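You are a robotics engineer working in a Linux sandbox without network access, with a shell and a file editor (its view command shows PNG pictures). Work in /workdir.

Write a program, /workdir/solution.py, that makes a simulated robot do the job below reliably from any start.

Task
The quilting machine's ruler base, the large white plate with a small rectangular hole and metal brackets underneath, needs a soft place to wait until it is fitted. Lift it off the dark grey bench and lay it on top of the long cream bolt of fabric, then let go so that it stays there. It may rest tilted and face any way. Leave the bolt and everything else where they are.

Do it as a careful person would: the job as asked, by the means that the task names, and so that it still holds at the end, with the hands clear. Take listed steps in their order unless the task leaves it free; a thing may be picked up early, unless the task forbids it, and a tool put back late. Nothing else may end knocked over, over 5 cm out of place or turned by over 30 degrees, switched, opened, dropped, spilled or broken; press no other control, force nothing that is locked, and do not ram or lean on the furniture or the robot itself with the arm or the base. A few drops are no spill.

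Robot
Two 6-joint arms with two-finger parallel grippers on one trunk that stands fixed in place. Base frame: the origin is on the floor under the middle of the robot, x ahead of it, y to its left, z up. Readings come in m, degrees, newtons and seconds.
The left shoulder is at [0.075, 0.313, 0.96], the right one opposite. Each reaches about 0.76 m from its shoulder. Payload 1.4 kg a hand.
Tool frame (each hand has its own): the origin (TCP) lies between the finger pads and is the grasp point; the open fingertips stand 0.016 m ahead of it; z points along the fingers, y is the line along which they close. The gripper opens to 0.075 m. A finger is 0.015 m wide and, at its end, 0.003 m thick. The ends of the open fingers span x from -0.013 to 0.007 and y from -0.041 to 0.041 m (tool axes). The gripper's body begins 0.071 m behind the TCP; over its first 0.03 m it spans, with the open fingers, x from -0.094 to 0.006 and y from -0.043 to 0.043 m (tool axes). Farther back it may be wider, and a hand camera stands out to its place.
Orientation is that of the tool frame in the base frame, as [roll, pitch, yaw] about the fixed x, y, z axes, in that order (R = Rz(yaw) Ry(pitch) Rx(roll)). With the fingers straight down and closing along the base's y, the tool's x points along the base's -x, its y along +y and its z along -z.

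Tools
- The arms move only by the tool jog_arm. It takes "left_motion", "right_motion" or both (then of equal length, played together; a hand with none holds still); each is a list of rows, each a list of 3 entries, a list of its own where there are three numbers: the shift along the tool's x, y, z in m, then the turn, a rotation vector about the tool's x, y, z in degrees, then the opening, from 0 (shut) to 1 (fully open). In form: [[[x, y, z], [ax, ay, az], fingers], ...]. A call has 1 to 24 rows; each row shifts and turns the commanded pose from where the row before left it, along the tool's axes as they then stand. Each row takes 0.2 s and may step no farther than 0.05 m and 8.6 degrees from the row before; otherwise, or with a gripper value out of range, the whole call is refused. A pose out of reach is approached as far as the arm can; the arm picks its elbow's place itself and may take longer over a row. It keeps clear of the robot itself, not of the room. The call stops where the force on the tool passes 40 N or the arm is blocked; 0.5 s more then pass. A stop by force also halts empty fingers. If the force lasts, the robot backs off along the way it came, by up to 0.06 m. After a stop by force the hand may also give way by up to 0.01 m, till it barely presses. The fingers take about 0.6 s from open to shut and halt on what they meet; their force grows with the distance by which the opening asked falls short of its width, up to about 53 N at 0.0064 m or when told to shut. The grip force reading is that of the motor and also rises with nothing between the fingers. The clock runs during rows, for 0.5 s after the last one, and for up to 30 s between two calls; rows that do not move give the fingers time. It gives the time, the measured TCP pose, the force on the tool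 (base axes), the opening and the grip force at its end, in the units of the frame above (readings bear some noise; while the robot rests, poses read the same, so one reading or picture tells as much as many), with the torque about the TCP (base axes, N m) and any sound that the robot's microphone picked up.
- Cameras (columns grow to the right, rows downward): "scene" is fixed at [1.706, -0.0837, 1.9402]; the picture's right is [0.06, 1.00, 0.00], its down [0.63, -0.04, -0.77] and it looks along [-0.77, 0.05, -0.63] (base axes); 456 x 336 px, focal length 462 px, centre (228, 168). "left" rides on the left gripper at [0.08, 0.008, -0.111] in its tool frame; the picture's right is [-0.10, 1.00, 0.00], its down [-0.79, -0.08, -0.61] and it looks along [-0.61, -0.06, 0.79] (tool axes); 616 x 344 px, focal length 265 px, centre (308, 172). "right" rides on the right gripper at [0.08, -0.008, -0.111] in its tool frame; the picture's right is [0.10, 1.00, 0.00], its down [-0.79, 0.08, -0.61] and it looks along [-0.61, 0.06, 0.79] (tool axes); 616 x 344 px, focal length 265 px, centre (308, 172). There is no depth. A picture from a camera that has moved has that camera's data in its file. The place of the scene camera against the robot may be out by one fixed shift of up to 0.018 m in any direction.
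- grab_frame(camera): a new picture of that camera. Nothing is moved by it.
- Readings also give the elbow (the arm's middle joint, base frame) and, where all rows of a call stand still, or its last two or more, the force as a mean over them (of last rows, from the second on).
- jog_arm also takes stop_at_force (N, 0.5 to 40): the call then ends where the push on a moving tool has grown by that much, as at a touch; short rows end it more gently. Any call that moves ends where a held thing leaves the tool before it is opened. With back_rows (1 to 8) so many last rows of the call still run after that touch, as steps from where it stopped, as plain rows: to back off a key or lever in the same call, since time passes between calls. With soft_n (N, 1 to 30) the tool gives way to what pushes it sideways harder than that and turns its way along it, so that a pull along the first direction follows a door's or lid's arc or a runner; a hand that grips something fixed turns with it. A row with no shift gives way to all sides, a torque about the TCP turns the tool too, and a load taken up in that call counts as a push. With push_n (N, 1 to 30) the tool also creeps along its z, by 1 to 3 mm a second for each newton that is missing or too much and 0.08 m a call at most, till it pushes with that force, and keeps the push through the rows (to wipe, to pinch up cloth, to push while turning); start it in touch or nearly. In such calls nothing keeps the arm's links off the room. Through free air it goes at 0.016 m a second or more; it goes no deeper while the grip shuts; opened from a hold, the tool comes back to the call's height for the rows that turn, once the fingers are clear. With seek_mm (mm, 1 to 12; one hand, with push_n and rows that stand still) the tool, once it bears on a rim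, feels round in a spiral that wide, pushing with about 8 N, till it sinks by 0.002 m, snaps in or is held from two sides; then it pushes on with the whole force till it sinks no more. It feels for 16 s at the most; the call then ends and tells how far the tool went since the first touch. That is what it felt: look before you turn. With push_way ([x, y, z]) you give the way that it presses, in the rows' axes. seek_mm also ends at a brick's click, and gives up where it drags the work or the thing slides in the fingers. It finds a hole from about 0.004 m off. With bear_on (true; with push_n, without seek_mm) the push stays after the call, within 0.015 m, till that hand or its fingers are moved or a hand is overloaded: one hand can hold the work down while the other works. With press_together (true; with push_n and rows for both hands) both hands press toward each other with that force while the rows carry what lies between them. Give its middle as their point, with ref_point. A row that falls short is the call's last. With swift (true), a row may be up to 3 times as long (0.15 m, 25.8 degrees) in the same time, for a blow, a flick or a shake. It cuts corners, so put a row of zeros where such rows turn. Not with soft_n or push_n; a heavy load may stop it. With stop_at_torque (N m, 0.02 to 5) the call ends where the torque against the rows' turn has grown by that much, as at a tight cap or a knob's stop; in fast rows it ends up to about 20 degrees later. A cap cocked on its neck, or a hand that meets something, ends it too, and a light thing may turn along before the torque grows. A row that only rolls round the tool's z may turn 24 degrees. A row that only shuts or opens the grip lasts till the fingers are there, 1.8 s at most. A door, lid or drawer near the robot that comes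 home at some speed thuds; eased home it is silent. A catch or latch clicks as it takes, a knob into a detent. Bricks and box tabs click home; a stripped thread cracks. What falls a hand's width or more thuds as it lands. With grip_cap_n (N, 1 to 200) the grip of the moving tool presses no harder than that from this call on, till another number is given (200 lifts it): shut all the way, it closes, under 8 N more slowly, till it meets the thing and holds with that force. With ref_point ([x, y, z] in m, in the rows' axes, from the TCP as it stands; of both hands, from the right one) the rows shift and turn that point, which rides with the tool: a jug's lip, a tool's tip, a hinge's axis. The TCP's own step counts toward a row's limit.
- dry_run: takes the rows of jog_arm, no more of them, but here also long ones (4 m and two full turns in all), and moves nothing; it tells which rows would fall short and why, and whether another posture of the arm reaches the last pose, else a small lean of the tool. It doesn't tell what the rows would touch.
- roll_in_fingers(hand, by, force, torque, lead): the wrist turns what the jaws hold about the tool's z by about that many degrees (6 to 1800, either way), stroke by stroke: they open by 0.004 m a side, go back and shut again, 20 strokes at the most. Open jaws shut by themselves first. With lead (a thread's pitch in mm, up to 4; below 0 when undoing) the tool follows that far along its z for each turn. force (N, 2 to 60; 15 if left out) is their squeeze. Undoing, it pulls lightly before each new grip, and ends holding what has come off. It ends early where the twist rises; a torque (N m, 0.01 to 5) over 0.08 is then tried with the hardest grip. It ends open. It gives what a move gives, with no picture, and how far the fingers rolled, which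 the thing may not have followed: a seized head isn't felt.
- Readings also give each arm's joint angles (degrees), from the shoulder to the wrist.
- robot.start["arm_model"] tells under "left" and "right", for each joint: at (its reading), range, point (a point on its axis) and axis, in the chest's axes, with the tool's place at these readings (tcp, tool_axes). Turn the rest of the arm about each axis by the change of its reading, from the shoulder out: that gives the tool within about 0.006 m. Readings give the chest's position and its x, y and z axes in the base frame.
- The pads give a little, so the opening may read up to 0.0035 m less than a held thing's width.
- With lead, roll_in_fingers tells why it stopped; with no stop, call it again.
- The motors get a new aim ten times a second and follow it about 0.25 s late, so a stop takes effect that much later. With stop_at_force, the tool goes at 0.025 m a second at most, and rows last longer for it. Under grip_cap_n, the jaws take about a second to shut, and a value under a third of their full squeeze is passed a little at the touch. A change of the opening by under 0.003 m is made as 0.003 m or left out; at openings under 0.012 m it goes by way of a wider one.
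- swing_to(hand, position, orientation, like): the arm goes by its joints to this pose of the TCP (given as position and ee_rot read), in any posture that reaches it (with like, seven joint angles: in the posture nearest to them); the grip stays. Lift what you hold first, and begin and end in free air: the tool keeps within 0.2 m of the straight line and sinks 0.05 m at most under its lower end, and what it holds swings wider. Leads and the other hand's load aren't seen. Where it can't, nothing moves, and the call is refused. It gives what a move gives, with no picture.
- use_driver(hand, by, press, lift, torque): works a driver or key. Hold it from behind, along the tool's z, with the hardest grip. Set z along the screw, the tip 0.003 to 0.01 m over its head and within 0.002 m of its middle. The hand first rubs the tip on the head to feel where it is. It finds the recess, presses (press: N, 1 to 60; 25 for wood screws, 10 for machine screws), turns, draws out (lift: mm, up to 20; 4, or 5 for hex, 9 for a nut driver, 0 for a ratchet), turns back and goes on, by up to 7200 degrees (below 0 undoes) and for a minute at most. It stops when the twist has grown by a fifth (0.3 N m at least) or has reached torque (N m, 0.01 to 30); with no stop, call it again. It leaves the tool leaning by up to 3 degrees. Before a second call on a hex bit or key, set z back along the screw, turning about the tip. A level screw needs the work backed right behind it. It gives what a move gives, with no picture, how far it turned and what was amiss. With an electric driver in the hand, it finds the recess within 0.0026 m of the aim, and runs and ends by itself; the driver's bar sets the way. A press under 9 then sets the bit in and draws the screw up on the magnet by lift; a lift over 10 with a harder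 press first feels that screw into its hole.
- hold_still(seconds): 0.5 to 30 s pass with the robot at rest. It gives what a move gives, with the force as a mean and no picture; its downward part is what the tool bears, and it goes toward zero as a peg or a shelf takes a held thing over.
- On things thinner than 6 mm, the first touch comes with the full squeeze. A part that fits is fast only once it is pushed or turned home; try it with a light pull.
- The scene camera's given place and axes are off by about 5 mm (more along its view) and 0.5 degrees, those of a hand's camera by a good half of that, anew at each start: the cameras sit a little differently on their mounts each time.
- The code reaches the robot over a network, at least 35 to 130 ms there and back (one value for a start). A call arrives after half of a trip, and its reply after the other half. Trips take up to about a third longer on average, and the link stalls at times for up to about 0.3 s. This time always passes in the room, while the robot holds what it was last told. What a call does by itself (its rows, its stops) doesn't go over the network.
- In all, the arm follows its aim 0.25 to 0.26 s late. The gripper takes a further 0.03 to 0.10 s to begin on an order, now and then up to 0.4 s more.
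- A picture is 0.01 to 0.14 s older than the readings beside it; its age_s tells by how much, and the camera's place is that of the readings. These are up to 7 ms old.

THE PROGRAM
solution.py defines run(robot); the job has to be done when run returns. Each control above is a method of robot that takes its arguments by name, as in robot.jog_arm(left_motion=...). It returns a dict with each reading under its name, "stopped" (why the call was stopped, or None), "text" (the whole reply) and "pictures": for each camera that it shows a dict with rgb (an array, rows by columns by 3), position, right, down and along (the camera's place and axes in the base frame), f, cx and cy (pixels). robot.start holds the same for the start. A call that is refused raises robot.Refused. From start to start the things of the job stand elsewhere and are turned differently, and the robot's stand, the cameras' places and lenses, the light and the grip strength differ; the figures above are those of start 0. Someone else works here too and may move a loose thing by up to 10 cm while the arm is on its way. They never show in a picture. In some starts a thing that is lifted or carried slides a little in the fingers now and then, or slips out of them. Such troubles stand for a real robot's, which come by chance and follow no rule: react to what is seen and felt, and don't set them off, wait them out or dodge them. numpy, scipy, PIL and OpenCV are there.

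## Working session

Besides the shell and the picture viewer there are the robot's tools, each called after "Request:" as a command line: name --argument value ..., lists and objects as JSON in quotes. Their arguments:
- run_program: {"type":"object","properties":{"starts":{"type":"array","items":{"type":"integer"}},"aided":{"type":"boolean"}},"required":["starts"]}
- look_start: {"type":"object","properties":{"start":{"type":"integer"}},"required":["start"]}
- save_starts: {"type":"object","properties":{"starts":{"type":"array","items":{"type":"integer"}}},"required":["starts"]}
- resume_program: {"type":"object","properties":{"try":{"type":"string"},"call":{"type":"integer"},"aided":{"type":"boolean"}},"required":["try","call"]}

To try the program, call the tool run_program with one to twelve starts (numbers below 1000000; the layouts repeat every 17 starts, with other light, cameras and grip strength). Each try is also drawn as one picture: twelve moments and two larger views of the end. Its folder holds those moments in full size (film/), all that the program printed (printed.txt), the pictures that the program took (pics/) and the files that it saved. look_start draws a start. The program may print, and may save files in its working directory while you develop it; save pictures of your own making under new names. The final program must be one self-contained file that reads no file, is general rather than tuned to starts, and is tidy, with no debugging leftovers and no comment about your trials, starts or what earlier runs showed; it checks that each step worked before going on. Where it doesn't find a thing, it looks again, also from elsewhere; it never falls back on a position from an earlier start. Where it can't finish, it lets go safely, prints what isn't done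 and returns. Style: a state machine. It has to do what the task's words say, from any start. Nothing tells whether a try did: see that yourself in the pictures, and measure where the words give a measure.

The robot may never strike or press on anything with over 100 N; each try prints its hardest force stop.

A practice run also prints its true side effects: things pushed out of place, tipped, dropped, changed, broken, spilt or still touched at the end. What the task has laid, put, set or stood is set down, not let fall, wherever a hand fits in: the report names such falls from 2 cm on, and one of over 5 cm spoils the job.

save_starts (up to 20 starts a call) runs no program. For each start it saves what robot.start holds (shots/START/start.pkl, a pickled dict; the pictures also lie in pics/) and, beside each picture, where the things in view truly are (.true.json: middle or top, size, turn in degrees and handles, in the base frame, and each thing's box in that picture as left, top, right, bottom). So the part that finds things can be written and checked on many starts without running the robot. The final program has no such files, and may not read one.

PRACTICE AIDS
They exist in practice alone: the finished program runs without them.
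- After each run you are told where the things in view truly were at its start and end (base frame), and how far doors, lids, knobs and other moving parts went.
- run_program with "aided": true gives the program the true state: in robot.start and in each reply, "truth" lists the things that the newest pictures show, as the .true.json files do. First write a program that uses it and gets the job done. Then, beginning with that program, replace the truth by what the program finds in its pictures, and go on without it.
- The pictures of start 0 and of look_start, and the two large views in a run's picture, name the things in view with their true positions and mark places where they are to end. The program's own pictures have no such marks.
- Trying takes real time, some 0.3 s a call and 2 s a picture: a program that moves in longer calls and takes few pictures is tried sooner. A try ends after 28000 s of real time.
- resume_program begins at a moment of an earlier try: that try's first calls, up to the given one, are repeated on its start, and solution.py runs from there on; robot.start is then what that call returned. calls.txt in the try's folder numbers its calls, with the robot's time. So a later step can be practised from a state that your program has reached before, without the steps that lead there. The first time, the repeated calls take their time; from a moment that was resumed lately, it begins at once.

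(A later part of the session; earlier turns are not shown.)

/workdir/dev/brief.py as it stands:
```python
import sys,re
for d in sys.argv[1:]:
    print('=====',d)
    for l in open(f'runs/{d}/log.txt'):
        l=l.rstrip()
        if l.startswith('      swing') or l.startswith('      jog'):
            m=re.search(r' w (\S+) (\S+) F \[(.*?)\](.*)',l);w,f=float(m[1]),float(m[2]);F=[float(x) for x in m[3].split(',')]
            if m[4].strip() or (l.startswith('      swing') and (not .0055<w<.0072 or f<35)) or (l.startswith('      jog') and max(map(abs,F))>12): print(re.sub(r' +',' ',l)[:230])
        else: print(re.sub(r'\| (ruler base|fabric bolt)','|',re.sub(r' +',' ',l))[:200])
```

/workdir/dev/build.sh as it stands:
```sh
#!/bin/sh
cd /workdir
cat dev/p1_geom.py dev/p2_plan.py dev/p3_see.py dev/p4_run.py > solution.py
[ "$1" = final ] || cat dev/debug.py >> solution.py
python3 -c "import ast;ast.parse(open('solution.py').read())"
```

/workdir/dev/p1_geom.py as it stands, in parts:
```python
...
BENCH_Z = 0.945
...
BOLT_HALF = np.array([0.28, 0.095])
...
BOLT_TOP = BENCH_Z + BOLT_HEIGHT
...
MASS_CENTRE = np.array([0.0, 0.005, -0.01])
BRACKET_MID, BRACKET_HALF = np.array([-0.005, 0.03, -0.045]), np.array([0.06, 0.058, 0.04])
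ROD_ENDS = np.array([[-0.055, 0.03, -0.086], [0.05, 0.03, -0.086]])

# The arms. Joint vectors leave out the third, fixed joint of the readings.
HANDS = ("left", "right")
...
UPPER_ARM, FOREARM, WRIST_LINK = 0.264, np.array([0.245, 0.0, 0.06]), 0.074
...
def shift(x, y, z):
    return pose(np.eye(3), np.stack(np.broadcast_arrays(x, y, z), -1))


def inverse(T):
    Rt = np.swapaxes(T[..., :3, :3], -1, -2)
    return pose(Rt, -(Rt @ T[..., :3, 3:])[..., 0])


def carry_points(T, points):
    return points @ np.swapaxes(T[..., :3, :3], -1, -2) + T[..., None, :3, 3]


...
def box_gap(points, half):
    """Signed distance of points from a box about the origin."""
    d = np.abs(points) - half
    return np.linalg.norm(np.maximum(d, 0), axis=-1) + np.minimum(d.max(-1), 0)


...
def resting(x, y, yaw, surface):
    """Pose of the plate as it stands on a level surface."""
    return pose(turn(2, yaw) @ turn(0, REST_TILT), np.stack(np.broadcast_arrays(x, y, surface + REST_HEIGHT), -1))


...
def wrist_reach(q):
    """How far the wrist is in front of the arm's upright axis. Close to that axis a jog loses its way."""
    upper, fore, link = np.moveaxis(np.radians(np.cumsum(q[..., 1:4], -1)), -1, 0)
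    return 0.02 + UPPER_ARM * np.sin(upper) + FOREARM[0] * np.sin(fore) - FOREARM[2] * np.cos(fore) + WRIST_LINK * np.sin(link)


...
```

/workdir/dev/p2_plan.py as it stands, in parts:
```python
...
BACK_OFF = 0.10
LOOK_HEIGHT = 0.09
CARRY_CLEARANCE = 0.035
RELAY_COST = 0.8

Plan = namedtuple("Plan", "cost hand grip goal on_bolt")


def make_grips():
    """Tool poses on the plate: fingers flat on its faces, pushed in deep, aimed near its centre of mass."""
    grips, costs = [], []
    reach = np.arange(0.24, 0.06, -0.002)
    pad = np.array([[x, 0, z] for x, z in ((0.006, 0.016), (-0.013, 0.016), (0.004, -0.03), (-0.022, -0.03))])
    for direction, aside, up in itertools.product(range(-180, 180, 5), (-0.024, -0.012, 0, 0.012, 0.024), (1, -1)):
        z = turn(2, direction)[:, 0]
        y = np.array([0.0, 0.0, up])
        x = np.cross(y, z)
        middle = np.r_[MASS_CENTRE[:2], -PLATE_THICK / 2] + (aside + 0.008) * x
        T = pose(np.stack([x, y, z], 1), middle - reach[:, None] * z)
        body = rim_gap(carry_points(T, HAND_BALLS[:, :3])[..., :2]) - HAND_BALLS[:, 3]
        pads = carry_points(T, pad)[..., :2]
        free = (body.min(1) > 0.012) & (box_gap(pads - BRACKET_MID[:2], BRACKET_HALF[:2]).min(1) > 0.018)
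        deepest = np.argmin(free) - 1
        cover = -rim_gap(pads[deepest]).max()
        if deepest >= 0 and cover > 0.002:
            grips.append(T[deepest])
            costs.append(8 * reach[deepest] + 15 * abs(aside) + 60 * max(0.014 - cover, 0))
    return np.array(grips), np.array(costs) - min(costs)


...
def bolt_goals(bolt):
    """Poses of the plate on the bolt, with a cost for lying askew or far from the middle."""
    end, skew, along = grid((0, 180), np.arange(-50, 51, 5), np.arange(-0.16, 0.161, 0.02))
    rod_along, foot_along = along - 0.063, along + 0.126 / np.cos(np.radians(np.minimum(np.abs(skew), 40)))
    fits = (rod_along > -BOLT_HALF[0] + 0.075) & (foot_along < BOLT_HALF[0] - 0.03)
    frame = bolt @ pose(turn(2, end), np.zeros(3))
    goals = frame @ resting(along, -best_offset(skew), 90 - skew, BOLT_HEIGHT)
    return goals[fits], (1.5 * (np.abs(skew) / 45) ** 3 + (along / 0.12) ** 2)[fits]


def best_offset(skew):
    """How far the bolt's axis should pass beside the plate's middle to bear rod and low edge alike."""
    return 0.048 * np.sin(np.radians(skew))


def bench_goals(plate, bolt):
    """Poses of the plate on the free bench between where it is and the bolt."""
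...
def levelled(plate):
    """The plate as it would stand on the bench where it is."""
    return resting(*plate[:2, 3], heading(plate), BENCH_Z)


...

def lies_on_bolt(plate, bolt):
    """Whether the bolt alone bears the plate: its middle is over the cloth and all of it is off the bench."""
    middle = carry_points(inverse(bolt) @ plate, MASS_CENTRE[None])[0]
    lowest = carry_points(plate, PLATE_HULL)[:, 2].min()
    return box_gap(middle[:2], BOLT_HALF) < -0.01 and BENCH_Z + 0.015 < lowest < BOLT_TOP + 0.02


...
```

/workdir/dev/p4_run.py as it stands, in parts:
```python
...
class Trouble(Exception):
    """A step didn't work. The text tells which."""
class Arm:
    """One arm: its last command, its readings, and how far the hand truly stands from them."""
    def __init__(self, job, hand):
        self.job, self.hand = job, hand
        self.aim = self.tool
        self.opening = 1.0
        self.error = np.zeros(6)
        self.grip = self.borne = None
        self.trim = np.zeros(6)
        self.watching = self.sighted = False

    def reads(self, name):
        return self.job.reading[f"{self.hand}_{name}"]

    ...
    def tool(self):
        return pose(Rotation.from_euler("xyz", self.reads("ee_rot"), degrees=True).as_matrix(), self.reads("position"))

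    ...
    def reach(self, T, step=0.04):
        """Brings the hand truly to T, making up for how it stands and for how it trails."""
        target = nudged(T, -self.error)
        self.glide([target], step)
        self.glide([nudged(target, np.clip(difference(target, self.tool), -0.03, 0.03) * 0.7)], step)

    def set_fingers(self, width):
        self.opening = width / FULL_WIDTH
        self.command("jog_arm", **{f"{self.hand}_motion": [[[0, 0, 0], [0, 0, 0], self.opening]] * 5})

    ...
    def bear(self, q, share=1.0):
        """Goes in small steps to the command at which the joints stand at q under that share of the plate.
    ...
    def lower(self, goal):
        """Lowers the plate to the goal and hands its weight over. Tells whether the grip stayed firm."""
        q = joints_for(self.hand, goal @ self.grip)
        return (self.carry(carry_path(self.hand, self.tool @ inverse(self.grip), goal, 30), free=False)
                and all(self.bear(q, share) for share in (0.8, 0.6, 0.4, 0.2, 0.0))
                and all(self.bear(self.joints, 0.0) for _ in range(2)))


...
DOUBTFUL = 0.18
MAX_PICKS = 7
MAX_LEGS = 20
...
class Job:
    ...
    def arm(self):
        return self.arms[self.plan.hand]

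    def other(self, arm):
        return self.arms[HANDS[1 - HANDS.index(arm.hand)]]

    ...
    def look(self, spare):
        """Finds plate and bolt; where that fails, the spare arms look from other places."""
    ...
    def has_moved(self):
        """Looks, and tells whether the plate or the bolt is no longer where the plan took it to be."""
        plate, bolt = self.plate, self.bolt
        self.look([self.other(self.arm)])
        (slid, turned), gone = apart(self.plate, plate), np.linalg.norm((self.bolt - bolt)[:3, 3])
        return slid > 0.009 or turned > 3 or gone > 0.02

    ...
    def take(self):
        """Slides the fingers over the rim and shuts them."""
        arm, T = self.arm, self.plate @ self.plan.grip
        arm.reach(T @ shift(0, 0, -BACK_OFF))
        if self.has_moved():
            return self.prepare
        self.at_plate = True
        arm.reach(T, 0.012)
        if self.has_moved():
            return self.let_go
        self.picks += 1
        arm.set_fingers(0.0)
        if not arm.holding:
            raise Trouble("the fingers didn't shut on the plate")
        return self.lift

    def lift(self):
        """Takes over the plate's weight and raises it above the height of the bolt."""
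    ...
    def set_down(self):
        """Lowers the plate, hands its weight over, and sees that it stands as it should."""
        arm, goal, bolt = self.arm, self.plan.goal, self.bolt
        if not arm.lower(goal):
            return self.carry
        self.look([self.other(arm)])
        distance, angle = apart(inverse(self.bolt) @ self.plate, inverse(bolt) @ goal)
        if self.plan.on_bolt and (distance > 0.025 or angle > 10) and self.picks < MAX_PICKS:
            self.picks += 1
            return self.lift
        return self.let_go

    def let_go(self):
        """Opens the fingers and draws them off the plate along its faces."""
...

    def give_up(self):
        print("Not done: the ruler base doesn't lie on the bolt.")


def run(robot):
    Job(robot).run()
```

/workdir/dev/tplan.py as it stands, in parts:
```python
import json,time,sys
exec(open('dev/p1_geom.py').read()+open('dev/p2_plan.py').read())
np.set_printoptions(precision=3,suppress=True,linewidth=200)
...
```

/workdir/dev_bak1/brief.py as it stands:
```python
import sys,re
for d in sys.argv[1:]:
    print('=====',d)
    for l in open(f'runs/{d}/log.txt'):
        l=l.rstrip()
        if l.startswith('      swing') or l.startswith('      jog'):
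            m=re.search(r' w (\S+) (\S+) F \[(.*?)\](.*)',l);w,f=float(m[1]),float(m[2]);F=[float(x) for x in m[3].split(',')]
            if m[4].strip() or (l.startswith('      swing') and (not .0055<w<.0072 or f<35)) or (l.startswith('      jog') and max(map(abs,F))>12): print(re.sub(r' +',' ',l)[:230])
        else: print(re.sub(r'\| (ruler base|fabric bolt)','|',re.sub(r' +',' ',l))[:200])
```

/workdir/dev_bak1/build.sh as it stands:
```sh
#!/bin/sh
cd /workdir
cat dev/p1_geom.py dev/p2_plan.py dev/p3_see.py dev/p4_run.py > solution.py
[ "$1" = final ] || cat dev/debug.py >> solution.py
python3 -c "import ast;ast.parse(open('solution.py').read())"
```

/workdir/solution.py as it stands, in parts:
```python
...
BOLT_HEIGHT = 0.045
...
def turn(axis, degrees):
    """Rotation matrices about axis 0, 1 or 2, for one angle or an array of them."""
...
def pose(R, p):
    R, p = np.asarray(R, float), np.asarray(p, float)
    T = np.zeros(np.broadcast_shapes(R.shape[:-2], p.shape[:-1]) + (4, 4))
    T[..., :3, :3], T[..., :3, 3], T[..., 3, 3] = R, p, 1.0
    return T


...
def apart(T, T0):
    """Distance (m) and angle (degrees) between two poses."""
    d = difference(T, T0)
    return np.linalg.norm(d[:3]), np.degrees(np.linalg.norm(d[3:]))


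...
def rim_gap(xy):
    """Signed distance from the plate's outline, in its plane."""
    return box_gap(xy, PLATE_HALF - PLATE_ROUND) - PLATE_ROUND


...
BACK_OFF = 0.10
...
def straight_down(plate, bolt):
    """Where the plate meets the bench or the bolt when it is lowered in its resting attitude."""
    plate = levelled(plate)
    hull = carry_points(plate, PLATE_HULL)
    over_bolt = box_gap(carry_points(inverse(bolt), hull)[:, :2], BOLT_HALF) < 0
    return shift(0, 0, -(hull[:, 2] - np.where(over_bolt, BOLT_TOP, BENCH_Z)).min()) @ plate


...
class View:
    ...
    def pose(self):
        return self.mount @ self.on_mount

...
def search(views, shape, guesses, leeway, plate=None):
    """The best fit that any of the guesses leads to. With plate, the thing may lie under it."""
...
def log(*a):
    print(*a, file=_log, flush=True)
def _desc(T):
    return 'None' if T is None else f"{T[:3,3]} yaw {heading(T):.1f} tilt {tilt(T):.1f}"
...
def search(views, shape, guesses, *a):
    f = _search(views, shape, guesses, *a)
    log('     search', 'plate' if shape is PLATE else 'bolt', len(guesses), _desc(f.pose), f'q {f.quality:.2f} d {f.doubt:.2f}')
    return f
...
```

```bash
cd /workdir && python3 dev/brief.py 021_start53 021_start51 | cut -c1-210
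```

```text
===== 021_start53
survey t=0.0 cpu=0.6
 search plate 33540 [0.528 0.239 1.012] yaw 2.9 tilt 25.2 q 1.00 d 0.05
 search bolt 33540 [ 0.621 -0.191 0.945] yaw -17.6 tilt 0.0 q 0.97 d 0.06
 v1 look 1 | [0.528 0.24 1.012] yaw 2.9 tilt 25.2 q 1.00 d 0.05 | [ 0.622 -0.191 0.945] yaw -17.6 tilt 0.1 q 0.97 d 0.06
prepare t=0.0 cpu=1.7
 plan left bolt=True cost 2.26 grip [-0.136 0.09 -0.004] hd -35.0 droop 0.0 roll -0.0 along -0.02 skew 45 goal [ 0.592 -0.217 1.057] yaw 27.4 tilt 25.2
approach t=7.0 cpu=2.6
 v2 align q 0.87 [-0. 0. -0.004] [ 2.8 2.7 -1.1]
 v3 look 2 | [0.528 0.242 1.013] yaw 2.9 tilt 25.1 q 1.44 d 0.04 | [ 0.621 -0.189 0.945] yaw -17.8 tilt 0.1 q 1.20 d 0.10
 v4 align q 0.00 [0. 0. 0.] [ 2. -2. -2.]
 v5 align q 0.53 [-0.006 0.004 0.002] [ 1.7 -2.9 0.2]
take t=13.9 cpu=3.5
 v6 look 2 | [0.528 0.242 1.012] yaw 2.8 tilt 25.0 q 1.44 d 0.05 | [ 0.621 -0.189 0.945] yaw -17.7 tilt 0.1 q 1.20 d 0.10
 v7 look 2 | [0.527 0.242 1.013] yaw 2.8 tilt 25.1 q 1.33 d 0.09 | [ 0.621 -0.19 0.945] yaw -17.7 tilt 0.1 q 1.19 d 0.10
lift t=21.9 cpu=3.9
 swing l t 26.6 q [-30.6 -17.5 124.5 9.7 29.7 45. ] off [ 0.1 -2.2 -2.3 -5.5 -3.5 0.6] e [ 0.003 0.006 -0.039] w 0.0253 2.7 F [-0.7, -0.1, -7.4]
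carry t=27.6 cpu=3.9
 v8 look 2 | [0.522 0.225 1.062] yaw -3.2 tilt 27.7 q 1.28 d 0.07 | [ 0.621 -0.19 0.945] yaw -17.7 tilt 0.1 q 1.19 d 0.11
 plan left bolt=True cost 1.55 grip [-0.134 0.087 -0.011] hd -28.8 droop 2.3 roll 0.9 along -0.02 skew 45 goal [ 0.591 -0.216 1.057] yaw 27.3 tilt 25.2
carry t=30.2 cpu=4.1
 v9 look 2 | [0.523 0.225 1.093] yaw -3.2 tilt 25.0 q 1.27 d 0.07 | [ 0.621 -0.189 0.945] yaw -17.7 tilt 0.1 q 1.20 d 0.10
 plan left bolt=True cost 1.53 grip [-0.134 0.088 -0.013] hd -28.5 droop 2.1 roll 1.0 along -0.02 skew 45 goal [ 0.592 -0.216 1.057] yaw 27.3 tilt 25.2
 swing l t 31.2 q [-30. -20.7 128.4 -2.8 29.9 52.9] off [ 0. -2.3 -2. -7. -3.1 2. ] e [ 0.007 0.008 -0.041] w 0.027 3.5 F [1.1, 0.1, -9.4]
carry t=32.2 cpu=4.2
 v10 look 2 | [0.513 0.189 1.099] yaw -13.5 tilt 26.7 q 1.30 d 0.05 | [ 0.621 -0.189 0.945] yaw -17.7 tilt 0.1 q 1.19 d 0.11
 plan left bolt=True cost 2.71 grip [-0.144 0.088 -0.014] hd -18.9 droop 2.1 roll 1.2 along -0.00 skew 50 goal [ 0.61 -0.224 1.057] yaw 22.3 tilt 25.2
carry t=46.6 cpu=4.4
 v11 look 2 | [0.566 0.068 1.083] yaw -5.0 tilt 24.0 q 1.32 d 0.06 | [ 0.622 -0.189 0.945] yaw -17.9 tilt 0.1 q 1.02 d 0.13
 plan left bolt=True cost 2.81 grip [-0.145 0.09 -0.016] hd -15.3 droop 1.9 roll -0.1 along -0.06 skew -45 goal [ 0.554 -0.203 1.057] yaw -62.9 tilt 25.2
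carry t=55.5 cpu=4.6
 v12 look 2 | [ 0.577 -0.066 1.092] yaw -34.1 tilt 25.7 q 1.36 d 0.07 | [ 0.623 -0.186 0.945] yaw -18.6 tilt 0.1 q 0.79 d 0.09
 plan left bolt=True cost 2.02 grip [-0.148 0.093 -0.014] hd -15.3 droop 1.6 roll 0.5 along -0.06 skew -45 goal [ 0.555 -0.199 1.057] yaw -63.6 tilt 25.2
carry t=71.5 cpu=4.8
 v13 look 2 | [ 0.554 -0.204 1.084] yaw -63.8 tilt 26.4 q 1.28 d 0.08 | [ 0.623 -0.188 0.945] yaw -18.5 tilt 0.0 q 0.40 d 0.14
 plan left bolt=True cost 2.12 grip [-0.152 0.099 -0.012] hd -15.1 droop 2.4 roll 1.6 along -0.06 skew -45 goal [ 0.556 -0.201 1.057] yaw -63.5 tilt 25.2
set_down t=71.5 cpu=5.0
 v14 look 2 | [ 0.55 -0.204 1.059] yaw -65.0 tilt 24.6 q 1.22 d 0.08 | [ 0.622 -0.19 0.945] yaw -18.0 tilt 0.0 q 0.44 d 0.16
let_go t=80.2 cpu=5.1
survey t=85.2 cpu=5.1
 v15 look 2 | [ 0.55 -0.204 1.056] yaw -65.0 tilt 25.2 q 1.28 d 0.04 | [ 0.622 -0.191 0.945] yaw -18.0 tilt 0.0 q 0.46 d 0.14
withdraw t=85.2 cpu=5.3
survey t=92.2 cpu=5.8
 v16 align q 0.75 [-0.002 0. -0. ] [-2.7 -0.5 -0.8]
 v17 look 3 | [ 0.55 -0.204 1.056] yaw -65.1 tilt 25.2 q 1.64 d 0.08 | [ 0.623 -0.191 0.945] yaw -18.3 tilt 0.0 q 0.60 d 0.12
finish t=92.2 cpu=6.1
===== 021_start51
survey t=0.0 cpu=0.7
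 search plate 33540 [0.51 0.238 1.012] yaw 2.8 tilt 25.2 q 1.00 d 0.05
 search bolt 33540 [ 0.629 -0.132 0.945] yaw -27.1 tilt 0.0 q 0.99 d 0.05
 v1 look 1 | [0.511 0.237 1.012] yaw 2.7 tilt 25.2 q 1.00 d 0.05 | [ 0.629 -0.132 0.945] yaw -27.1 tilt 0.1 q 0.99 d 0.05
prepare t=0.0 cpu=1.8
 plan left bolt=True cost 1.13 grip [-0.136 0.09 -0.004] hd -35.0 droop 0.0 roll -0.0 along -0.00 skew 30 goal [ 0.618 -0.154 1.057] yaw 32.9 tilt 25.2
approach t=6.2 cpu=2.7
 v2 align q 0.68 [-0.003 -0.002 0. ] [ 0. 0.4 -0.6]
 v3 look 2 | [0.511 0.239 1.012] yaw 2.9 tilt 25.2 q 1.34 d 0.03 | [ 0.63 -0.131 0.945] yaw -27.0 tilt 0.1 q 1.31 d 0.06
 v4 align q 0.25 [-0.005 0.007 0. ] [-0.6 -1.1 -0.6]
take t=11.3 cpu=3.5
 v5 look 2 | [0.511 0.239 1.012] yaw 2.9 tilt 25.2 q 1.34 d 0.03 | [ 0.63 -0.131 0.945] yaw -27.0 tilt 0.1 q 1.32 d 0.06
 v6 look 2 | [0.511 0.239 1.012] yaw 2.9 tilt 25.2 q 1.31 d 0.03 | [ 0.63 -0.131 0.945] yaw -27.0 tilt 0.1 q 1.31 d 0.07
lift t=19.4 cpu=3.9
 swing l t 24.2 q [-30.8 -24.4 128.6 10. 32.2 46.8] off [-0.1 -1.6 -2.2 -6.3 -4.3 0.1] e [ 0.003 0.006 -0.037] w 0.0215 3.1 F [0.1, -0.7, -6.7]
carry t=25.2 cpu=3.9
 v7 look 2 | [0.5 0.212 1.061] yaw -5.9 tilt 28.8 q 1.20 d 0.06 | [ 0.63 -0.132 0.945] yaw -27.1 tilt 0.1 q 1.34 d 0.07
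 plan left bolt=True cost 1.03 grip [-0.138 0.088 -0.008] hd -24.1 droop 2.7 roll 2.1 along 0.00 skew 35 goal [ 0.617 -0.156 1.057] yaw 27.9 tilt 25.2
carry t=29.4 cpu=4.1
 v8 look 2 | [0.499 0.21 1.096] yaw -6.4 tilt 25.3 q 1.21 d 0.04 | [ 0.63 -0.132 0.945] yaw -27.0 tilt 0.1 q 1.34 d 0.07
 plan left bolt=True cost 0.75 grip [-0.138 0.088 -0.01 ] hd -23.8 droop 2.5 roll 2.3 along -0.00 skew 35 goal [ 0.617 -0.156 1.057] yaw 28.0 tilt 25.2
carry t=42.3 cpu=4.3
 v9 look 2 | [0.558 0.114 1.077] yaw 4.9 tilt 25.9 q 1.31 d 0.06 | [ 0.63 -0.131 0.945] yaw -27.0 tilt 0.1 q 1.06 d 0.08
 plan left bolt=True cost 0.80 grip [-0.137 0.088 -0.006] hd -23.0 droop 3.7 roll 2.2 along -0.00 skew 35 goal [ 0.618 -0.156 1.057] yaw 28.0 tilt 25.2
carry t=54.4 cpu=4.5
 v10 look 2 | [ 0.601 -0.013 1.098] yaw 15.8 tilt 25.1 q 1.34 d 0.06 | [ 0.63 -0.131 0.945] yaw -27.0 tilt 0.1 q 0.75 d 0.08
 plan left bolt=True cost 0.80 grip [-0.136 0.087 -0.008] hd -22.7 droop 3.0 roll 2.7 along 0.00 skew 35 goal [ 0.618 -0.156 1.057] yaw 28.0 tilt 25.2
carry t=67.7 cpu=4.7
 v11 look 2 | [ 0.615 -0.169 1.081] yaw 23.0 tilt 25.9 q 1.42 d 0.05 | [ 0.63 -0.13 0.945] yaw -27.3 tilt 0.1 q 0.38 d 0.17
 plan left bolt=True cost 1.49 grip [-0.137 0.089 -0.004] hd -17.2 droop 3.0 roll 2.5 along -0.00 skew 40 goal [ 0.616 -0.158 1.057] yaw 22.7 tilt 25.2
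set_down t=67.7 cpu=4.8
 v12 look 2 | [ 0.611 -0.183 1.057] yaw 15.1 tilt 27.3 q 1.41 d 0.05 | [ 0.63 -0.132 0.945] yaw -27.0 tilt 0.1 q 0.45 d 0.13
let_go t=78.0 cpu=5.0
survey t=83.1 cpu=5.0
 v13 look 2 | [ 0.612 -0.182 1.055] yaw 15.2 tilt 26.4 q 1.49 d 0.02 | [ 0.629 -0.132 0.945] yaw -27.0 tilt 0.1 q 0.46 d 0.12
withdraw t=83.1 cpu=5.2
survey t=93.8 cpu=5.7
 v14 align q 0.29 [-0.001 0.001 -0. ] [ 0.9 -2.8 -3.7]
 v15 look 2 | [ 0.612 -0.182 1.055] yaw 15.2 tilt 26.4 q 1.49 d 0.02 | [ 0.629 -0.132 0.945] yaw -27.0 tilt 0.1 q 0.46 d 0.11
finish t=93.8 cpu=6.0
```

```bash
cd /workdir && cp -r dev dev_bak2 && python3 - <<'E'
import re
def sub(f,a,b):
    s=open(f).read(); assert s.count(a)==1,(f,a,s.count(a)); open(f,'w').write(s.replace(a,b))
sub('dev/p1_geom.py','''    upper, fore, link = np.moveaxis(np.radians(np.cumsum(q[..., 1:4], -1)), -1, 0)
    return 0.02 + UPPER_ARM * np.sin(upper) + FOREARM[0] * np.sin(fore) - FOREARM[2] * np.cos(fore) + WRIST_LINK * np.sin(link)
''','''    pitches = np.radians(np.cumsum(q[..., 1:4], -1))
    return 0.02 + np.sin(pitches) @ [UPPER_ARM, FOREARM[0], WRIST_LINK] - FOREARM[2] * np.cos(pitches[..., 1])
''')
sub('dev/p1_geom.py','''ROD_ENDS = np.array([[-0.055, 0.03, -0.086], [0.05, 0.03, -0.086]])
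''','''ROD_ENDS = np.array([[-0.055, 0.03, -0.086], [0.05, 0.03, -0.086]])
LOW_EDGE_ENDS = np.array([[-0.16, -0.1425, -0.008], [0.16, -0.1425, -0.008]])
''')
sub('dev/p2_plan.py','LOOK_HEIGHT = 0.09','LOOK_HEIGHT = 0.11')
sub('dev/p2_plan.py','''def lies_on_bolt(plate, bolt):''','''def footing(plate, bolt):
    """How far the plate's centre of mass lies within the parts of rod and low edge that the bolt's flat top bears."""
    points = np.vstack([MASS_CENTRE, np.linspace(*ROD_ENDS, 15), np.linspace(*LOW_EDGE_ENDS, 33)])
    points = carry_points(inverse(bolt) @ levelled(plate), points)[:, :2].astype(np.float32)
    feet = points[1:][box_gap(points[1:], BOLT_HALF - 0.018) < 0]
    return cv2.pointPolygonTest(cv2.convexHull(feet), points[0].tolist(), True) if len(feet) > 2 else -1.0


def lies_on_bolt(plate, bolt):''')
E
sh dev/build.sh final; cat dev/tplan.py; python3 - <<'E'
import sys; sys.path.insert(0,'/workdir')
from solution import *
np.set_printoptions(precision=3,suppress=True,linewidth=200)
bolt=shift(0,0,BENCH_Z)
print('off',np.arange(-.06,.061,.01))
for sk in (0,10,20,30,40,45,50,55,60,70):
    print(sk,np.array([footing(resting(0,-best_offset(sk)+o,90-sk,BOLT_TOP),bolt) for o in np.arange(-.06,.061,.01)]))
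g,c=bolt_goals(bolt); print(min(footing(x,bolt) for x in g))
E
```

```text
import json,time,sys
exec(open('dev/p1_geom.py').read()+open('dev/p2_plan.py').read())
np.set_printoptions(precision=3,suppress=True,linewidth=200)
def layout(s):
    t=json.load(open(f'shots/{s}/pics/000_scene.true.json'))['things']
    p=next(x for x in t if x['name']=='ruler base');b=next(x for x in t if x['name']=='fabric bolt')
    P=resting(*p['centre'][:2],p['yaw'],BENCH_Z);P[:2,3]+=.0425*P[:2,2]
    return P,pose(turn(2,b['yaw']),[*b['centre'][:2],BENCH_Z])
def desc(p,B):
    if p is None: return 'None'
    g=p.grip;l=inverse(B)@p.goal;sk=wrap(2*(90-heading(l)))/2
    return f"{p.hand} {'bolt ' if p.on_bolt else 'RELAY'} cost {p.cost:.2f} grip {g[:2,3]} hd {np.degrees(np.arctan2(g[1,2],g[0,2])):.0f} up {g[2,1]:.0f} along {l[0,3]:.2f} skew {sk:.0f} at {p.goal[:2,3]} yaw {heading(p.goal):.0f} q {joints_for(p.hand,p.goal@g).round(0)}"
if __name__=='__main__':
    rng=np.random.default_rng(0)
    for s in range(17):
        P,B=layout(s);t=time.time()
        p=make_plan(P,B); print(s,desc(p,B),f'{time.time()-t:.1f}s')
        if not p.on_bolt: print('   ->',desc(make_plan(p.goal,B),B))
        else:
            r=[]
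            for k in range(12):
                g=nudged(p.grip,np.r_[rng.normal(size=3)*.006,np.radians([2,3,5])*rng.normal(size=3)])
                goals,c=bolt_goals(B)
                m=best_move(p.hand,aloft(P),B,g[None],np.zeros(1),goals,c,True); r.append(m.cost if m else np.inf)
            print('     ',np.round(r,1))
off [-0.06 -0.05 -0.04 -0.03 -0.02 -0.01  0.    0.01  0.02  0.03  0.04  0.05  0.06]
0 [0.01  0.024 0.032 0.04  0.054 0.055 0.055 0.053 0.05  0.042 0.034 0.02  0.012]
10 [0.006 0.015 0.028 0.036 0.044 0.047 0.05  0.054 0.055 0.05  0.036 0.028 0.02 ]
20 [-0.002  0.011  0.018  0.031  0.034  0.037  0.041  0.044  0.05   0.054  0.045  0.038  0.025]
30 [-0.007  0.007  0.014  0.021  0.024  0.028  0.031  0.037  0.041  0.044  0.047  0.045  0.031]
40 [-0.011 -0.001  0.008  0.01   0.013  0.018  0.021  0.024  0.031  0.034  0.037  0.044  0.039]
45 [-0.015 -0.005  0.001  0.005  0.008  0.013  0.016  0.018  0.024  0.028  0.034  0.037  0.039]
50 [-0.055 -0.055 -0.003 -0.001  0.003  0.005  0.01   0.013  0.018  0.021  0.028  0.034  0.037]
55 [-0.055 -0.055 -0.055 -0.055 -0.003 -0.001  0.003  0.008  0.013  0.016  0.021  0.028  0.034]
60 [-0.055 -0.055 -0.055 -0.055 -0.055 -0.055 -0.003  0.001  0.005  0.01   0.016  0.021  0.028]
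70 [-0.055 -0.055 -0.055 -0.055 -0.055 -0.055 -0.055 -0.055 -0.055 -0.055 -0.001  0.005  0.013]
0.007507158872914027
```

```bash
cd /workdir && python3 - <<'E'
import sys; sys.path.insert(0,'/workdir')
from solution import *
np.set_printoptions(precision=3,suppress=True,linewidth=200)
bolt=shift(0,0,BENCH_Z)
ys=np.arange(-.05,.071,.01)
print('  y0',ys)
for sk in (0,10,20,30,40,45,50,55,60,70,80,90,-30,-50):
    print('%4d'%sk,np.array([footing(resting(0,o,90-sk,BOLT_TOP),bolt) for o in ys]))
print('along',np.arange(-.24,.25,.04))
for sk in (0,30,50):
    print('%4d'%sk,np.array([footing(resting(a,0,90-sk,BOLT_TOP),bolt) for a in np.arange(-.24,.25,.04)]))
E
python3 - <<'E'
import json
t=json.load(open('/workdir/shots/0/pics/000_scene.true.json'))
for x in t['things']:
    if x['name'] in('ruler base','fabric bolt'): print(x)
print({k:v for k,v in t.items() if k!='things'})
E
```

```text
  y0 [-0.05 -0.04 -0.03 -0.02 -0.01  0.    0.01  0.02  0.03  0.04  0.05  0.06  0.07]
   0 [0.024 0.032 0.04  0.054 0.055 0.055 0.053 0.05  0.042 0.034 0.02  0.012 0.004]
  10 [ 0.023  0.036  0.044  0.047  0.05   0.054  0.055  0.052  0.042  0.028  0.02   0.012 -0.001]
  20 [0.026 0.034 0.037 0.041 0.044 0.047 0.05  0.051 0.038 0.03  0.023 0.01  0.002]
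  30 [0.021 0.028 0.031 0.034 0.037 0.041 0.044 0.047 0.038 0.031 0.019 0.012 0.   ]
  40 [ 0.013  0.018  0.021  0.024  0.031  0.034  0.037  0.044  0.039  0.028  0.017  0.009 -0.001]
  45 [ 0.01   0.013  0.018  0.021  0.024  0.031  0.034  0.041  0.034  0.025  0.016  0.009 -0.001]
  50 [ 0.005  0.008  0.013  0.016  0.021  0.028  0.031  0.037  0.029  0.021  0.012  0.005 -0.134]
  55 [-0.001  0.003  0.008  0.013  0.016  0.021  0.028  0.031  0.029  0.016  0.009 -0.134 -0.134]
  60 [-0.055 -0.003  0.001  0.005  0.01   0.016  0.021  0.028  0.025  0.012 -0.134 -0.134 -0.134]
  70 [-0.055 -0.055 -0.055 -0.055 -0.003  0.003  0.008  0.016  0.012 -0.135 -0.134 -0.134 -0.134]
  80 [-0.055 -0.055 -0.055 -0.055 -0.055 -0.055 -0.055 -0.005 -0.167 -0.14  -0.134 -0.134 -0.134]
  90 [-0.055 -0.055 -0.055 -0.055 -0.055 -0.055 -0.055 -1.    -1.    -1.    -0.134 -0.134 -0.134]
 -30 [0.017 0.029 0.036 0.044 0.041 0.038 0.034 0.031 0.028 0.025 0.019 0.016 0.008]
 -50 [ 0.015  0.023  0.032  0.034  0.028  0.025  0.019  0.013  0.01   0.005  0.003 -0.002 -0.004]
along [-0.24 -0.2  -0.16 -0.12 -0.08 -0.04  0.    0.04  0.08  0.12  0.16  0.2   0.24]
   0 [-0.134 -0.134  0.055  0.055  0.055  0.055  0.055  0.055  0.055  0.055 -0.055 -0.055 -0.055]
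  30 [-0.134  0.01   0.041  0.041  0.041  0.041  0.041  0.041  0.041  0.041 -0.055 -0.055 -0.055]
  50 [-0.028  0.009  0.028  0.028  0.028  0.028  0.028  0.028  0.028  0.028 -0.055 -0.055 -0.055]
{'name': 'ruler base', 'centre': [0.528, 0.263, 0.974], 'size': [0.35, 0.285, 0.085], 'yaw': 3.0, 'tilt': 25, 'foot_top_z': [0.873, 1.076], 'box': [257, 110, 363, 207]}
{'name': 'fabric bolt', 'centre': [0.647, -0.126, 0.967], 'size': [0.56, 0.19, 0.045], 'yaw': 153.0, 'tilt': 0, 'foot_top_z': [0.945, 0.99], 'box': [119, 137, 251, 271]}
{'time_s': 0.0}
```

View /workdir/runs/021_start51/film.png

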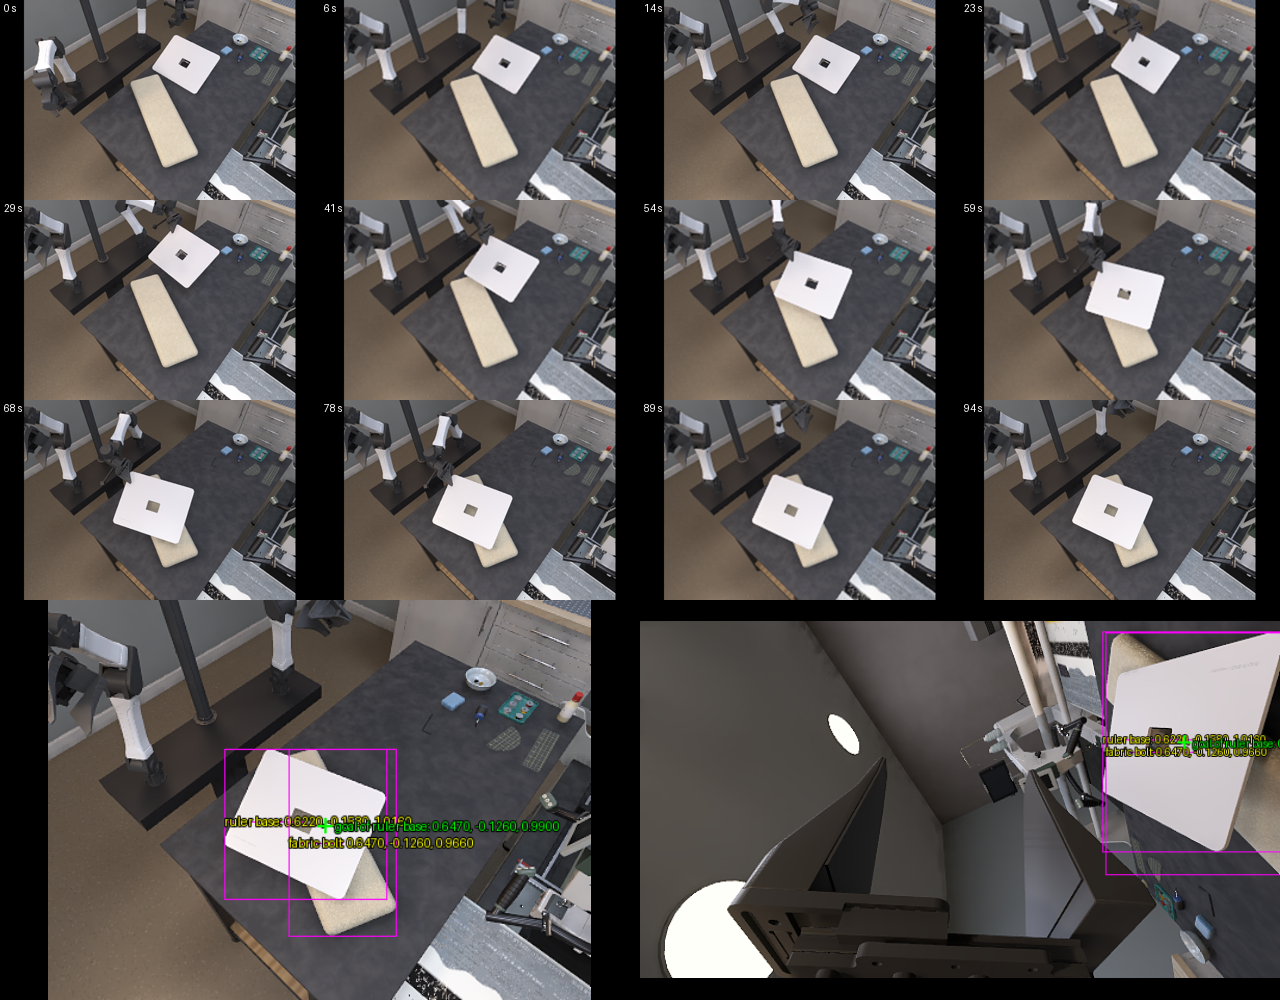

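```bash
cd /workdir && python3 - <<'E'
def sub(f,a,b):
    s=open(f).read(); assert s.count(a)==1,(f,a,s.count(a)); open(f,'w').write(s.replace(a,b))
P='dev/p2_plan.py';R='dev/p4_run.py'
sub(P,'resting(along, -best_offset(skew), 90 - skew, BOLT_HEIGHT)','resting(along, 0.0, 90 - skew, BOLT_HEIGHT)')
sub(P,'''def best_offset(skew):
    """How far the bolt's axis should pass beside the plate's middle to bear rod and low edge alike."""
    return 0.048 * np.sin(np.radians(skew))


''','')
sub(P,'''"""Poses of the plate on the bolt, with a cost for lying askew or far from the middle."""''','''"""Poses of the plate over the bolt's axis, with a cost for lying askew or far from the middle."""''')
sub(P,'''Plan = namedtuple("Plan", "cost hand grip goal on_bolt")

''','''PAD_CORNERS = np.array([[0.006, 0, 0.016], [-0.013, 0, 0.016], [0.004, 0, -0.03], [-0.022, 0, -0.03]])

Plan = namedtuple("Plan", "cost hand grip goal on_bolt")


def cover(grip):
    """How far the finger pads lie within the plate's rim; negative where a part of them is off it."""
    return -rim_gap(carry_points(grip, PAD_CORNERS)[..., :2]).max(-1)

''')
sub(P,'''RELAY_COST = 0.8

PAD''','''RELAY_COST = 0.8
PAD''')
sub(P,'''    pad = np.array([[x, 0, z] for x, z in ((0.006, 0.016), (-0.013, 0.016), (0.004, -0.03), (-0.022, -0.03))])
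''','')
sub(P,'pads = carry_points(T, pad)[..., :2]','pads = carry_points(T, PAD_CORNERS)[..., :2]')
sub(P,'''        cover = -rim_gap(pads[deepest]).max()
        if deepest >= 0 and cover > 0.002:''','''        if deepest >= 0 and cover(T[deepest]) > 0.002:''')
sub(P,'max(0.014 - cover, 0))','max(0.014 - cover(T[deepest]), 0))')
E
sh dev/build.sh final; python3 dev/tplan.py; python3 - <<'E'
import sys,re,glob; sys.path.insert(0,'/workdir')
from solution import *
for d in sorted(glob.glob('/workdir/runs/01[89]*')+glob.glob('/workdir/runs/02*')):
    out=[]
    for l in open(d+'/log.txt'):
        m=re.search(r'plan \S+ .*grip \[(.*?)\] hd (\S+)',l)
        if m:
            p=[float(x) for x in m[1].split()];z=turn(2,float(m[2]))[:,0];y=np.array([0,0,1.]);x=np.cross(y,z)
            T=pose(np.stack([x,y,z],1),p)
            out.append('%d/%d'%(1000*cover(T),1000*((inverse(T)@np.r_[MASS_CENTRE,1])[0]+.008)))
    print(d[14:],*out)
E
```

```text
0 left bolt  cost 1.09 grip [-0.136  0.09 ] hd -35 up -1 along 0.00 skew 30 at [ 0.647 -0.126] yaw 33 q [ 55.  31.  75.   9. 144.  89.] 0.1s
      [0.4 0.3 0.3 0.4 0.3 0.4 0.4 0.7 0.4 0.3 0.4 0.4]
1 left bolt  cost 0.65 grip [-0.136  0.09 ] hd -35 up -1 along 0.00 skew 0 at [ 0.586 -0.223] yaw 24 q [ 64.  35.  69.  10. 143.  88.] 0.2s
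      [0. 0. 0. 0. 0. 0. 0. 0. 0. 0. 0. 0.]
2 left bolt  cost 1.90 grip [-0.136  0.09 ] hd -35 up -1 along -0.02 skew 40 at [ 0.603 -0.182] yaw 32 q [ 63.  37.  64.  18. 149.  94.] 0.1s
      [1.1 1.1 1.1 1.1 1.5 0.8 1.3 0.7 1.1 1.1 1.4 1.3]
3 left bolt  cost 1.15 grip [-0.136  0.09 ] hd -35 up -1 along 0.06 skew 25 at [ 0.66  -0.159] yaw 29 q [ 54.  35.  68.   8. 139.  86.] 0.1s
      [0.6 0.6 0.6 0.2 0.7 0.4 0.5 0.3 0.4 0.4 0.5 0.3]
4 left bolt  cost 0.95 grip [-0.133  0.045] hd -10 up -1 along -0.00 skew -5 at [ 0.592 -0.216] yaw -61 q [ 23.  45.  67. -16.  44.  61.] 0.1s
      [0. 0. 0. 0. 0. 0. 0. 0. 0. 0. 0. 0.]
5 left bolt  cost 1.82 grip [-0.136  0.09 ] hd -35 up -1 along 0.08 skew 35 at [ 0.695 -0.147] yaw 29 q [ 50.  38.  64.   8. 135.  84.] 0.1s
      [1.  1.3 1.2 0.9 1.  1.2 1.4 1.  1.2 1.4 1.4 1.4]
6 left bolt  cost 0.64 grip [-0.136  0.09 ] hd -35 up -1 along -0.00 skew 0 at [ 0.688 -0.178] yaw -9 q [30. 31. 77. -4. 79. 66.] 0.3s
      [0. 0. 0. 0. 0. 0. 0. 0. 0. 0. 0. 0.]
7 left RELAY cost 2.79 grip [-0.136  0.09 ] hd -35 up -1 along -0.11 skew 82 at [0.58 0.04] yaw 30 q [ 45.  -7. 133. -17. 131.  82.] 3.8s
   -> right bolt  cost 1.37 grip [-0.136  0.09 ] hd -35 up -1 along -0.02 skew 35 at [ 0.779 -0.223] yaw 77 q [-14.  33.  71.  12.  34. -91.]
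8 left bolt  cost 1.57 grip [-0.135  0.058] hd -15 up -1 along -0.06 skew -25 at [ 0.635 -0.094] yaw -54 q [10. 42. 67. -8. 33. 56.] 0.1s
      [0.7 0.7 0.7 0.5 0.3 0.7 0.7 0.6 0.8 0.3 0.6 0.4]
9 left bolt  cost 1.44 grip [-0.135  0.058] hd -15 up -1 along -0.04 skew -25 at [ 0.657 -0.247] yaw -39 q [ 30.  45.  65. -12.  68.  63.] 0.1s
      [0.6 0.3 0.5 0.3 0.2 0.4 0.4 0.4 0.2 0.3 0.4 0.5]
10 left bolt  cost 1.01 grip [-0.136  0.09 ] hd -35 up -1 along -0.04 skew 25 at [ 0.722 -0.079] yaw 36 q [ 46.  36.  67.   8. 138.  85.] 0.1s
      [0.4 0.4 0.4 0.4 0.5 0.4 0.5 0.5 0.4 0.4 0.4 0.6]
11 left bolt  cost 1.06 grip [-0.136  0.09 ] hd -35 up -1 along 0.04 skew 25 at [ 0.674 -0.141] yaw 33 q [ 54.  38.  63.  12. 142.  88.] 0.1s
      [0.5 0.4 0.3 0.4 0.4 0.6 0.4 0.5 0.4 0.6 0.5 0.5]
12 left bolt  cost 0.83 grip [-0.136  0.09 ] hd -35 up -1 along -0.02 skew 20 at [ 0.634 -0.161] yaw 33 q [ 59.  37.  64.  15. 147.  91.] 0.1s
      [0.2 0.3 0.2 0.3 0.3 0.2 0.2 0.2 0.2 0.3 0.2 0.1]
13 left bolt  cost 0.64 grip [-0.136  0.09 ] hd -35 up -1 along -0.00 skew 0 at [ 0.717 -0.168] yaw 17 q [ 44.  37.  68.   2. 117.  76.] 0.2s
      [0. 0. 0. 0. 0. 0. 0. 0. 0. 0. 0. 0.]
14 left bolt  cost 1.08 grip [-0.136  0.09 ] hd -35 up -1 along 0.06 skew 20 at [ 0.683 -0.192] yaw 22 q [ 51.  39.  63.   6. 129.  81.] 0.2s
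      [0.5 0.4 0.3 0.4 0.4 0.4 0.4 0.2 0.5 0.4 0.5 0.3]
15 left bolt  cost 0.65 grip [-0.136  0.09 ] hd -35 up -1 along 0.00 skew 0 at [ 0.621 -0.195] yaw -8 q [37. 20. 93. -9. 87. 68.] 0.2s
      [0. 0. 0. 0. 0. 0. 0. 0. 0. 0. 0. 0.]
16 left bolt  cost 0.81 grip [-0.136  0.09 ] hd -35 up -1 along 0.02 skew 20 at [ 0.613 -0.19 ] yaw 28 q [ 61.  35.  69.  11. 144.  89.] 0.1s
      [0.2 0.4 0.3 0.3 0.3 0.1 0.2 0.2 0.2 0.2 0.2 0.2]
018_start15 1/16 5/14 4/0 3/-5 4/-23 4/-23
018_start16 1/16 1/16 1/16 1/16 1/16 1/16 1/16 1/16 1/16 1/16
018_start17 1/16 1/25 0/20 1/12 3/7
018_start18 1/16 0/6 0/7 2/-5 5/-6
018_start19 1/16 1/16 1/16 1/16 1/16 1/16 1/16 1/16 1/16 1/16
018_start20 1/16 7/20 8/19 11/14 17/1
018_start22 1/16 2/26 1/25 3/19 3/17
018_start23 1/16 2/11 2/10 2/8 4/4
018_start24 1/16 5/15 -3/11 1/16 -5/23 -9/22 -7/20 -2/15
018_start25 5/-8 6/-2 10/-10 11/-27 9/-62 9/-63
018_start26 5/-8 10/1 11/-1 11/-5 12/-12 10/-16
018_start7 1/16 7/9 7/10 1/8 1/16 24/0 18/6 0/9 -2/9 10/6 10/2 10/0 -11/-3
019_start16 1/16 11/6 15/3 19/-1 25/-5
019_start18 1/16 4/18 5/19 9/16 11/16
019_start19 1/16 2/13 5/7 8/0 14/-3 14/-2
019_start27 1/16 2/3 4/-10 9/-14 11/-10
019_start28 1/16 -1/4 3/2 9/-1 19/-3
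019_start29 1/16 1/16 7/4 7/0 9/-4 12/-7
019_start30 1/16 3/8 3/6 4/2 4/1
019_start31 1/16 5/10 2/10 -1/8 -6/8
019_start32 1/16 4/5 3/3 2/-13 1/-17
019_start33 1/16 1/16 1/16 1/16 1/16 1/16 25/4 28/5 31/0 32/-3
019_start34 1/16 1/16 1/16 1/16 1/16 1/16 1/16 13/15 14/12 18/7 21/7
019_start7 1/16 7/12 3/11 1/16 26/9 21/12 18/14
020_start33 1/16 7/17 9/13 13/7 15/6
020_start34 1/16 6/16 7/12 10/6 12/6
020_start35 1/16 2/18 4/17 9/12 15/8
020_start36 1/16 4/1 5/0 4/0 5/-2 7/-6
020_start37 1/16 -3/23 1/18 5/11 9/9
020_start38 5/-8 5/-8 -4/-29 -5/-18 -4/-12 -1/-6
020_start39 1/16 4/16 8/12 13/6 16/5
020_start40 1/16 -1/22 0/19 1/15 3/10
020_start41 1/16 4/18 0/13 1/16 5/14 0/14 5/8
020_start42 5/-8 14/-2 17/-16 17/-22 18/-37 16/-41 16/-41
020_start43 5/-8 5/-6 4/-8 4/-18 2/-21 0/-23
020_start44 1/16 3/19 2/18 4/11 7/9
021_start45 1/16 1/4 5/1 10/-1 14/-17 16/-17
021_start46 1/16 5/9 3/7 3/3 2/4
021_start47 1/16 1/16 -15/15 -12/11 -9/6 -6/2
021_start48 1/16 5/4 2/-2 -1/-4 -4/-5
021_start49 1/16 5/20 5/8 4/4 4/-28 4/-44 5/-43
021_start50 1/16 6/20 6/18 9/13 11/7
021_start51 1/16 0/-11 0/-12 1/-14 2/-15 2/-31
021_start52 1/16 3/23 4/24 8/19 12/14
021_start53 1/16 4/0 4/-1 -4/-23 -4/-35 -7/-37 -11/-43
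021_start54 1/16 7/21 7/20 9/16 12/14
021_start55 1/16 -1/12 0/14 0/14 1/16 3/16
021_start56 1/16 -3/-15 -3/-14 -1/-14 0/-13 0/-10
```

```bash
cd /workdir && python3 - <<'E'
def sub(f,a,b):
    s=open(f).read(); assert s.count(a)==1,(f,a,s.count(a)); open(f,'w').write(s.replace(a,b))
R='dev/p4_run.py'
sub(R,'''        arm, T = self.arm, self.plate @ self.plan.grip
        arm.reach(T @ shift(0, 0, -BACK_OFF))
        if self.has_moved():
            return self.prepare
        self.at_plate = True
        arm.reach(T, 0.012)
        if self.has_moved():
            return self.let_go
        self.picks += 1
        arm.set_fingers(0.0)
        if not arm.holding:
            raise Trouble("the fingers didn't shut on the plate")
        return self.lift
''','''        arm, T = self.arm, self.plate @ self.plan.grip
        arm.reach(T @ shift(0, 0, -BACK_OFF))
        if self.has_moved():
            return self.prepare
        self.at_plate = True
        self.picks += 1
        arm.reach(T @ shift(0, 0, -arm.shyness), 0.012)
        if not self.has_moved():
            arm.set_fingers(0.0)
            if arm.holding:
                return self.lift
        print("take: the plate moved or the fingers didn't shut on it")
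        arm.shyness = min(arm.shyness + 0.006, 0.01)
        return self.let_go
''')
sub(R,'''"""Slides the fingers over the rim and shuts them."""''','''"""Slides the fingers over the rim and shuts them. After a miss, the next grip is less deep."""''')
sub(R,'''        self.error = np.zeros(6)
''','''        self.error = np.zeros(6)
        self.shyness = 0.0
''')
sub(R,'''        arm, goal, bolt = self.arm, self.plan.goal, self.bolt
        if not arm.lower(goal):
            return self.carry
        self.look([self.other(arm)])
        distance, angle = apart(inverse(self.bolt) @ self.plate, inverse(bolt) @ goal)
        if self.plan.on_bolt and (distance > 0.025 or angle > 10) and self.picks < MAX_PICKS:
''','''        if not self.arm.lower(self.plan.goal):
            return self.carry
        self.look([self.other(self.arm)])
        distance, angle = apart(self.plate, straight_down(self.plate, self.bolt))
        steady = distance < 0.015 and angle < 8 and footing(self.plate, self.bolt) > 0.012
        if self.plan.on_bolt and not steady and self.picks < MAX_PICKS:
''')
sub(R,'''    def give_up(self):
        print("Not done: the ruler base doesn't lie on the bolt.")
''','''    def give_up(self):
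        """Lets a plate that is still in the hand sink till it bears on something, and lets go of it."""
        if self.at_plate:
            with contextlib.suppress(Trouble):
                for _ in range(4 if self.arm.grip is not None else 0):
                    self.arm.bear(self.arm.joints, 0.0)
            with contextlib.suppress(Trouble):
                self.let_go()
        print("Not done: the ruler base wasn't seen to lie on the bolt.")
''')
sub(R,'MAX_PICKS = 7','MAX_PICKS = 9')
E
cat > dev/fault.py <<'E'

# ---- fault injection (development only)
_bear = Arm.bear
_left = [None]
def _faulty(self, q, share=1.0):
    job = self.job
    if _left[0] is None:
        seed = int(abs(job.robot.start['left_position'][1]) * 1e4) + int(job.robot.start['pictures']['scene']['rgb'].sum())
        r = np.random.default_rng(seed)
        _left[0] = [int(r.integers(2, 42)), float(r.choice([.45, .7, 1.]))]
        log('   FAULT planned', _left[0])
    _left[0][0] -= 1
    if _left[0][0] == 0:
        log('   FAULT now', _desc(self.borne))
        job.reading = job.robot.jog_arm(**{f'{self.hand}_motion': [[[0, 0, 0], [0, 0, 0], _left[0][1]]] * 2})
        log('     ', job.reading['stopped'], self.reads('width'), self.tool[:3, 3])
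        r = job.robot.jog_arm(**{f'{self.hand}_motion': [[[0, 0, 0], [0, 0, 0], 0]] * 3})
        log('     ', r['stopped'], r[self.hand + '_width'], r[self.hand + '_position'])
        job.reading = dict(job.reading, **{self.hand + '_width': .006, self.hand + '_finger_force': 55})
    return _bear(self, q, share)
Arm.bear = _faulty
E
sh dev/build.sh && cat dev/fault.py >> solution.py
```

```text
(no output)
```

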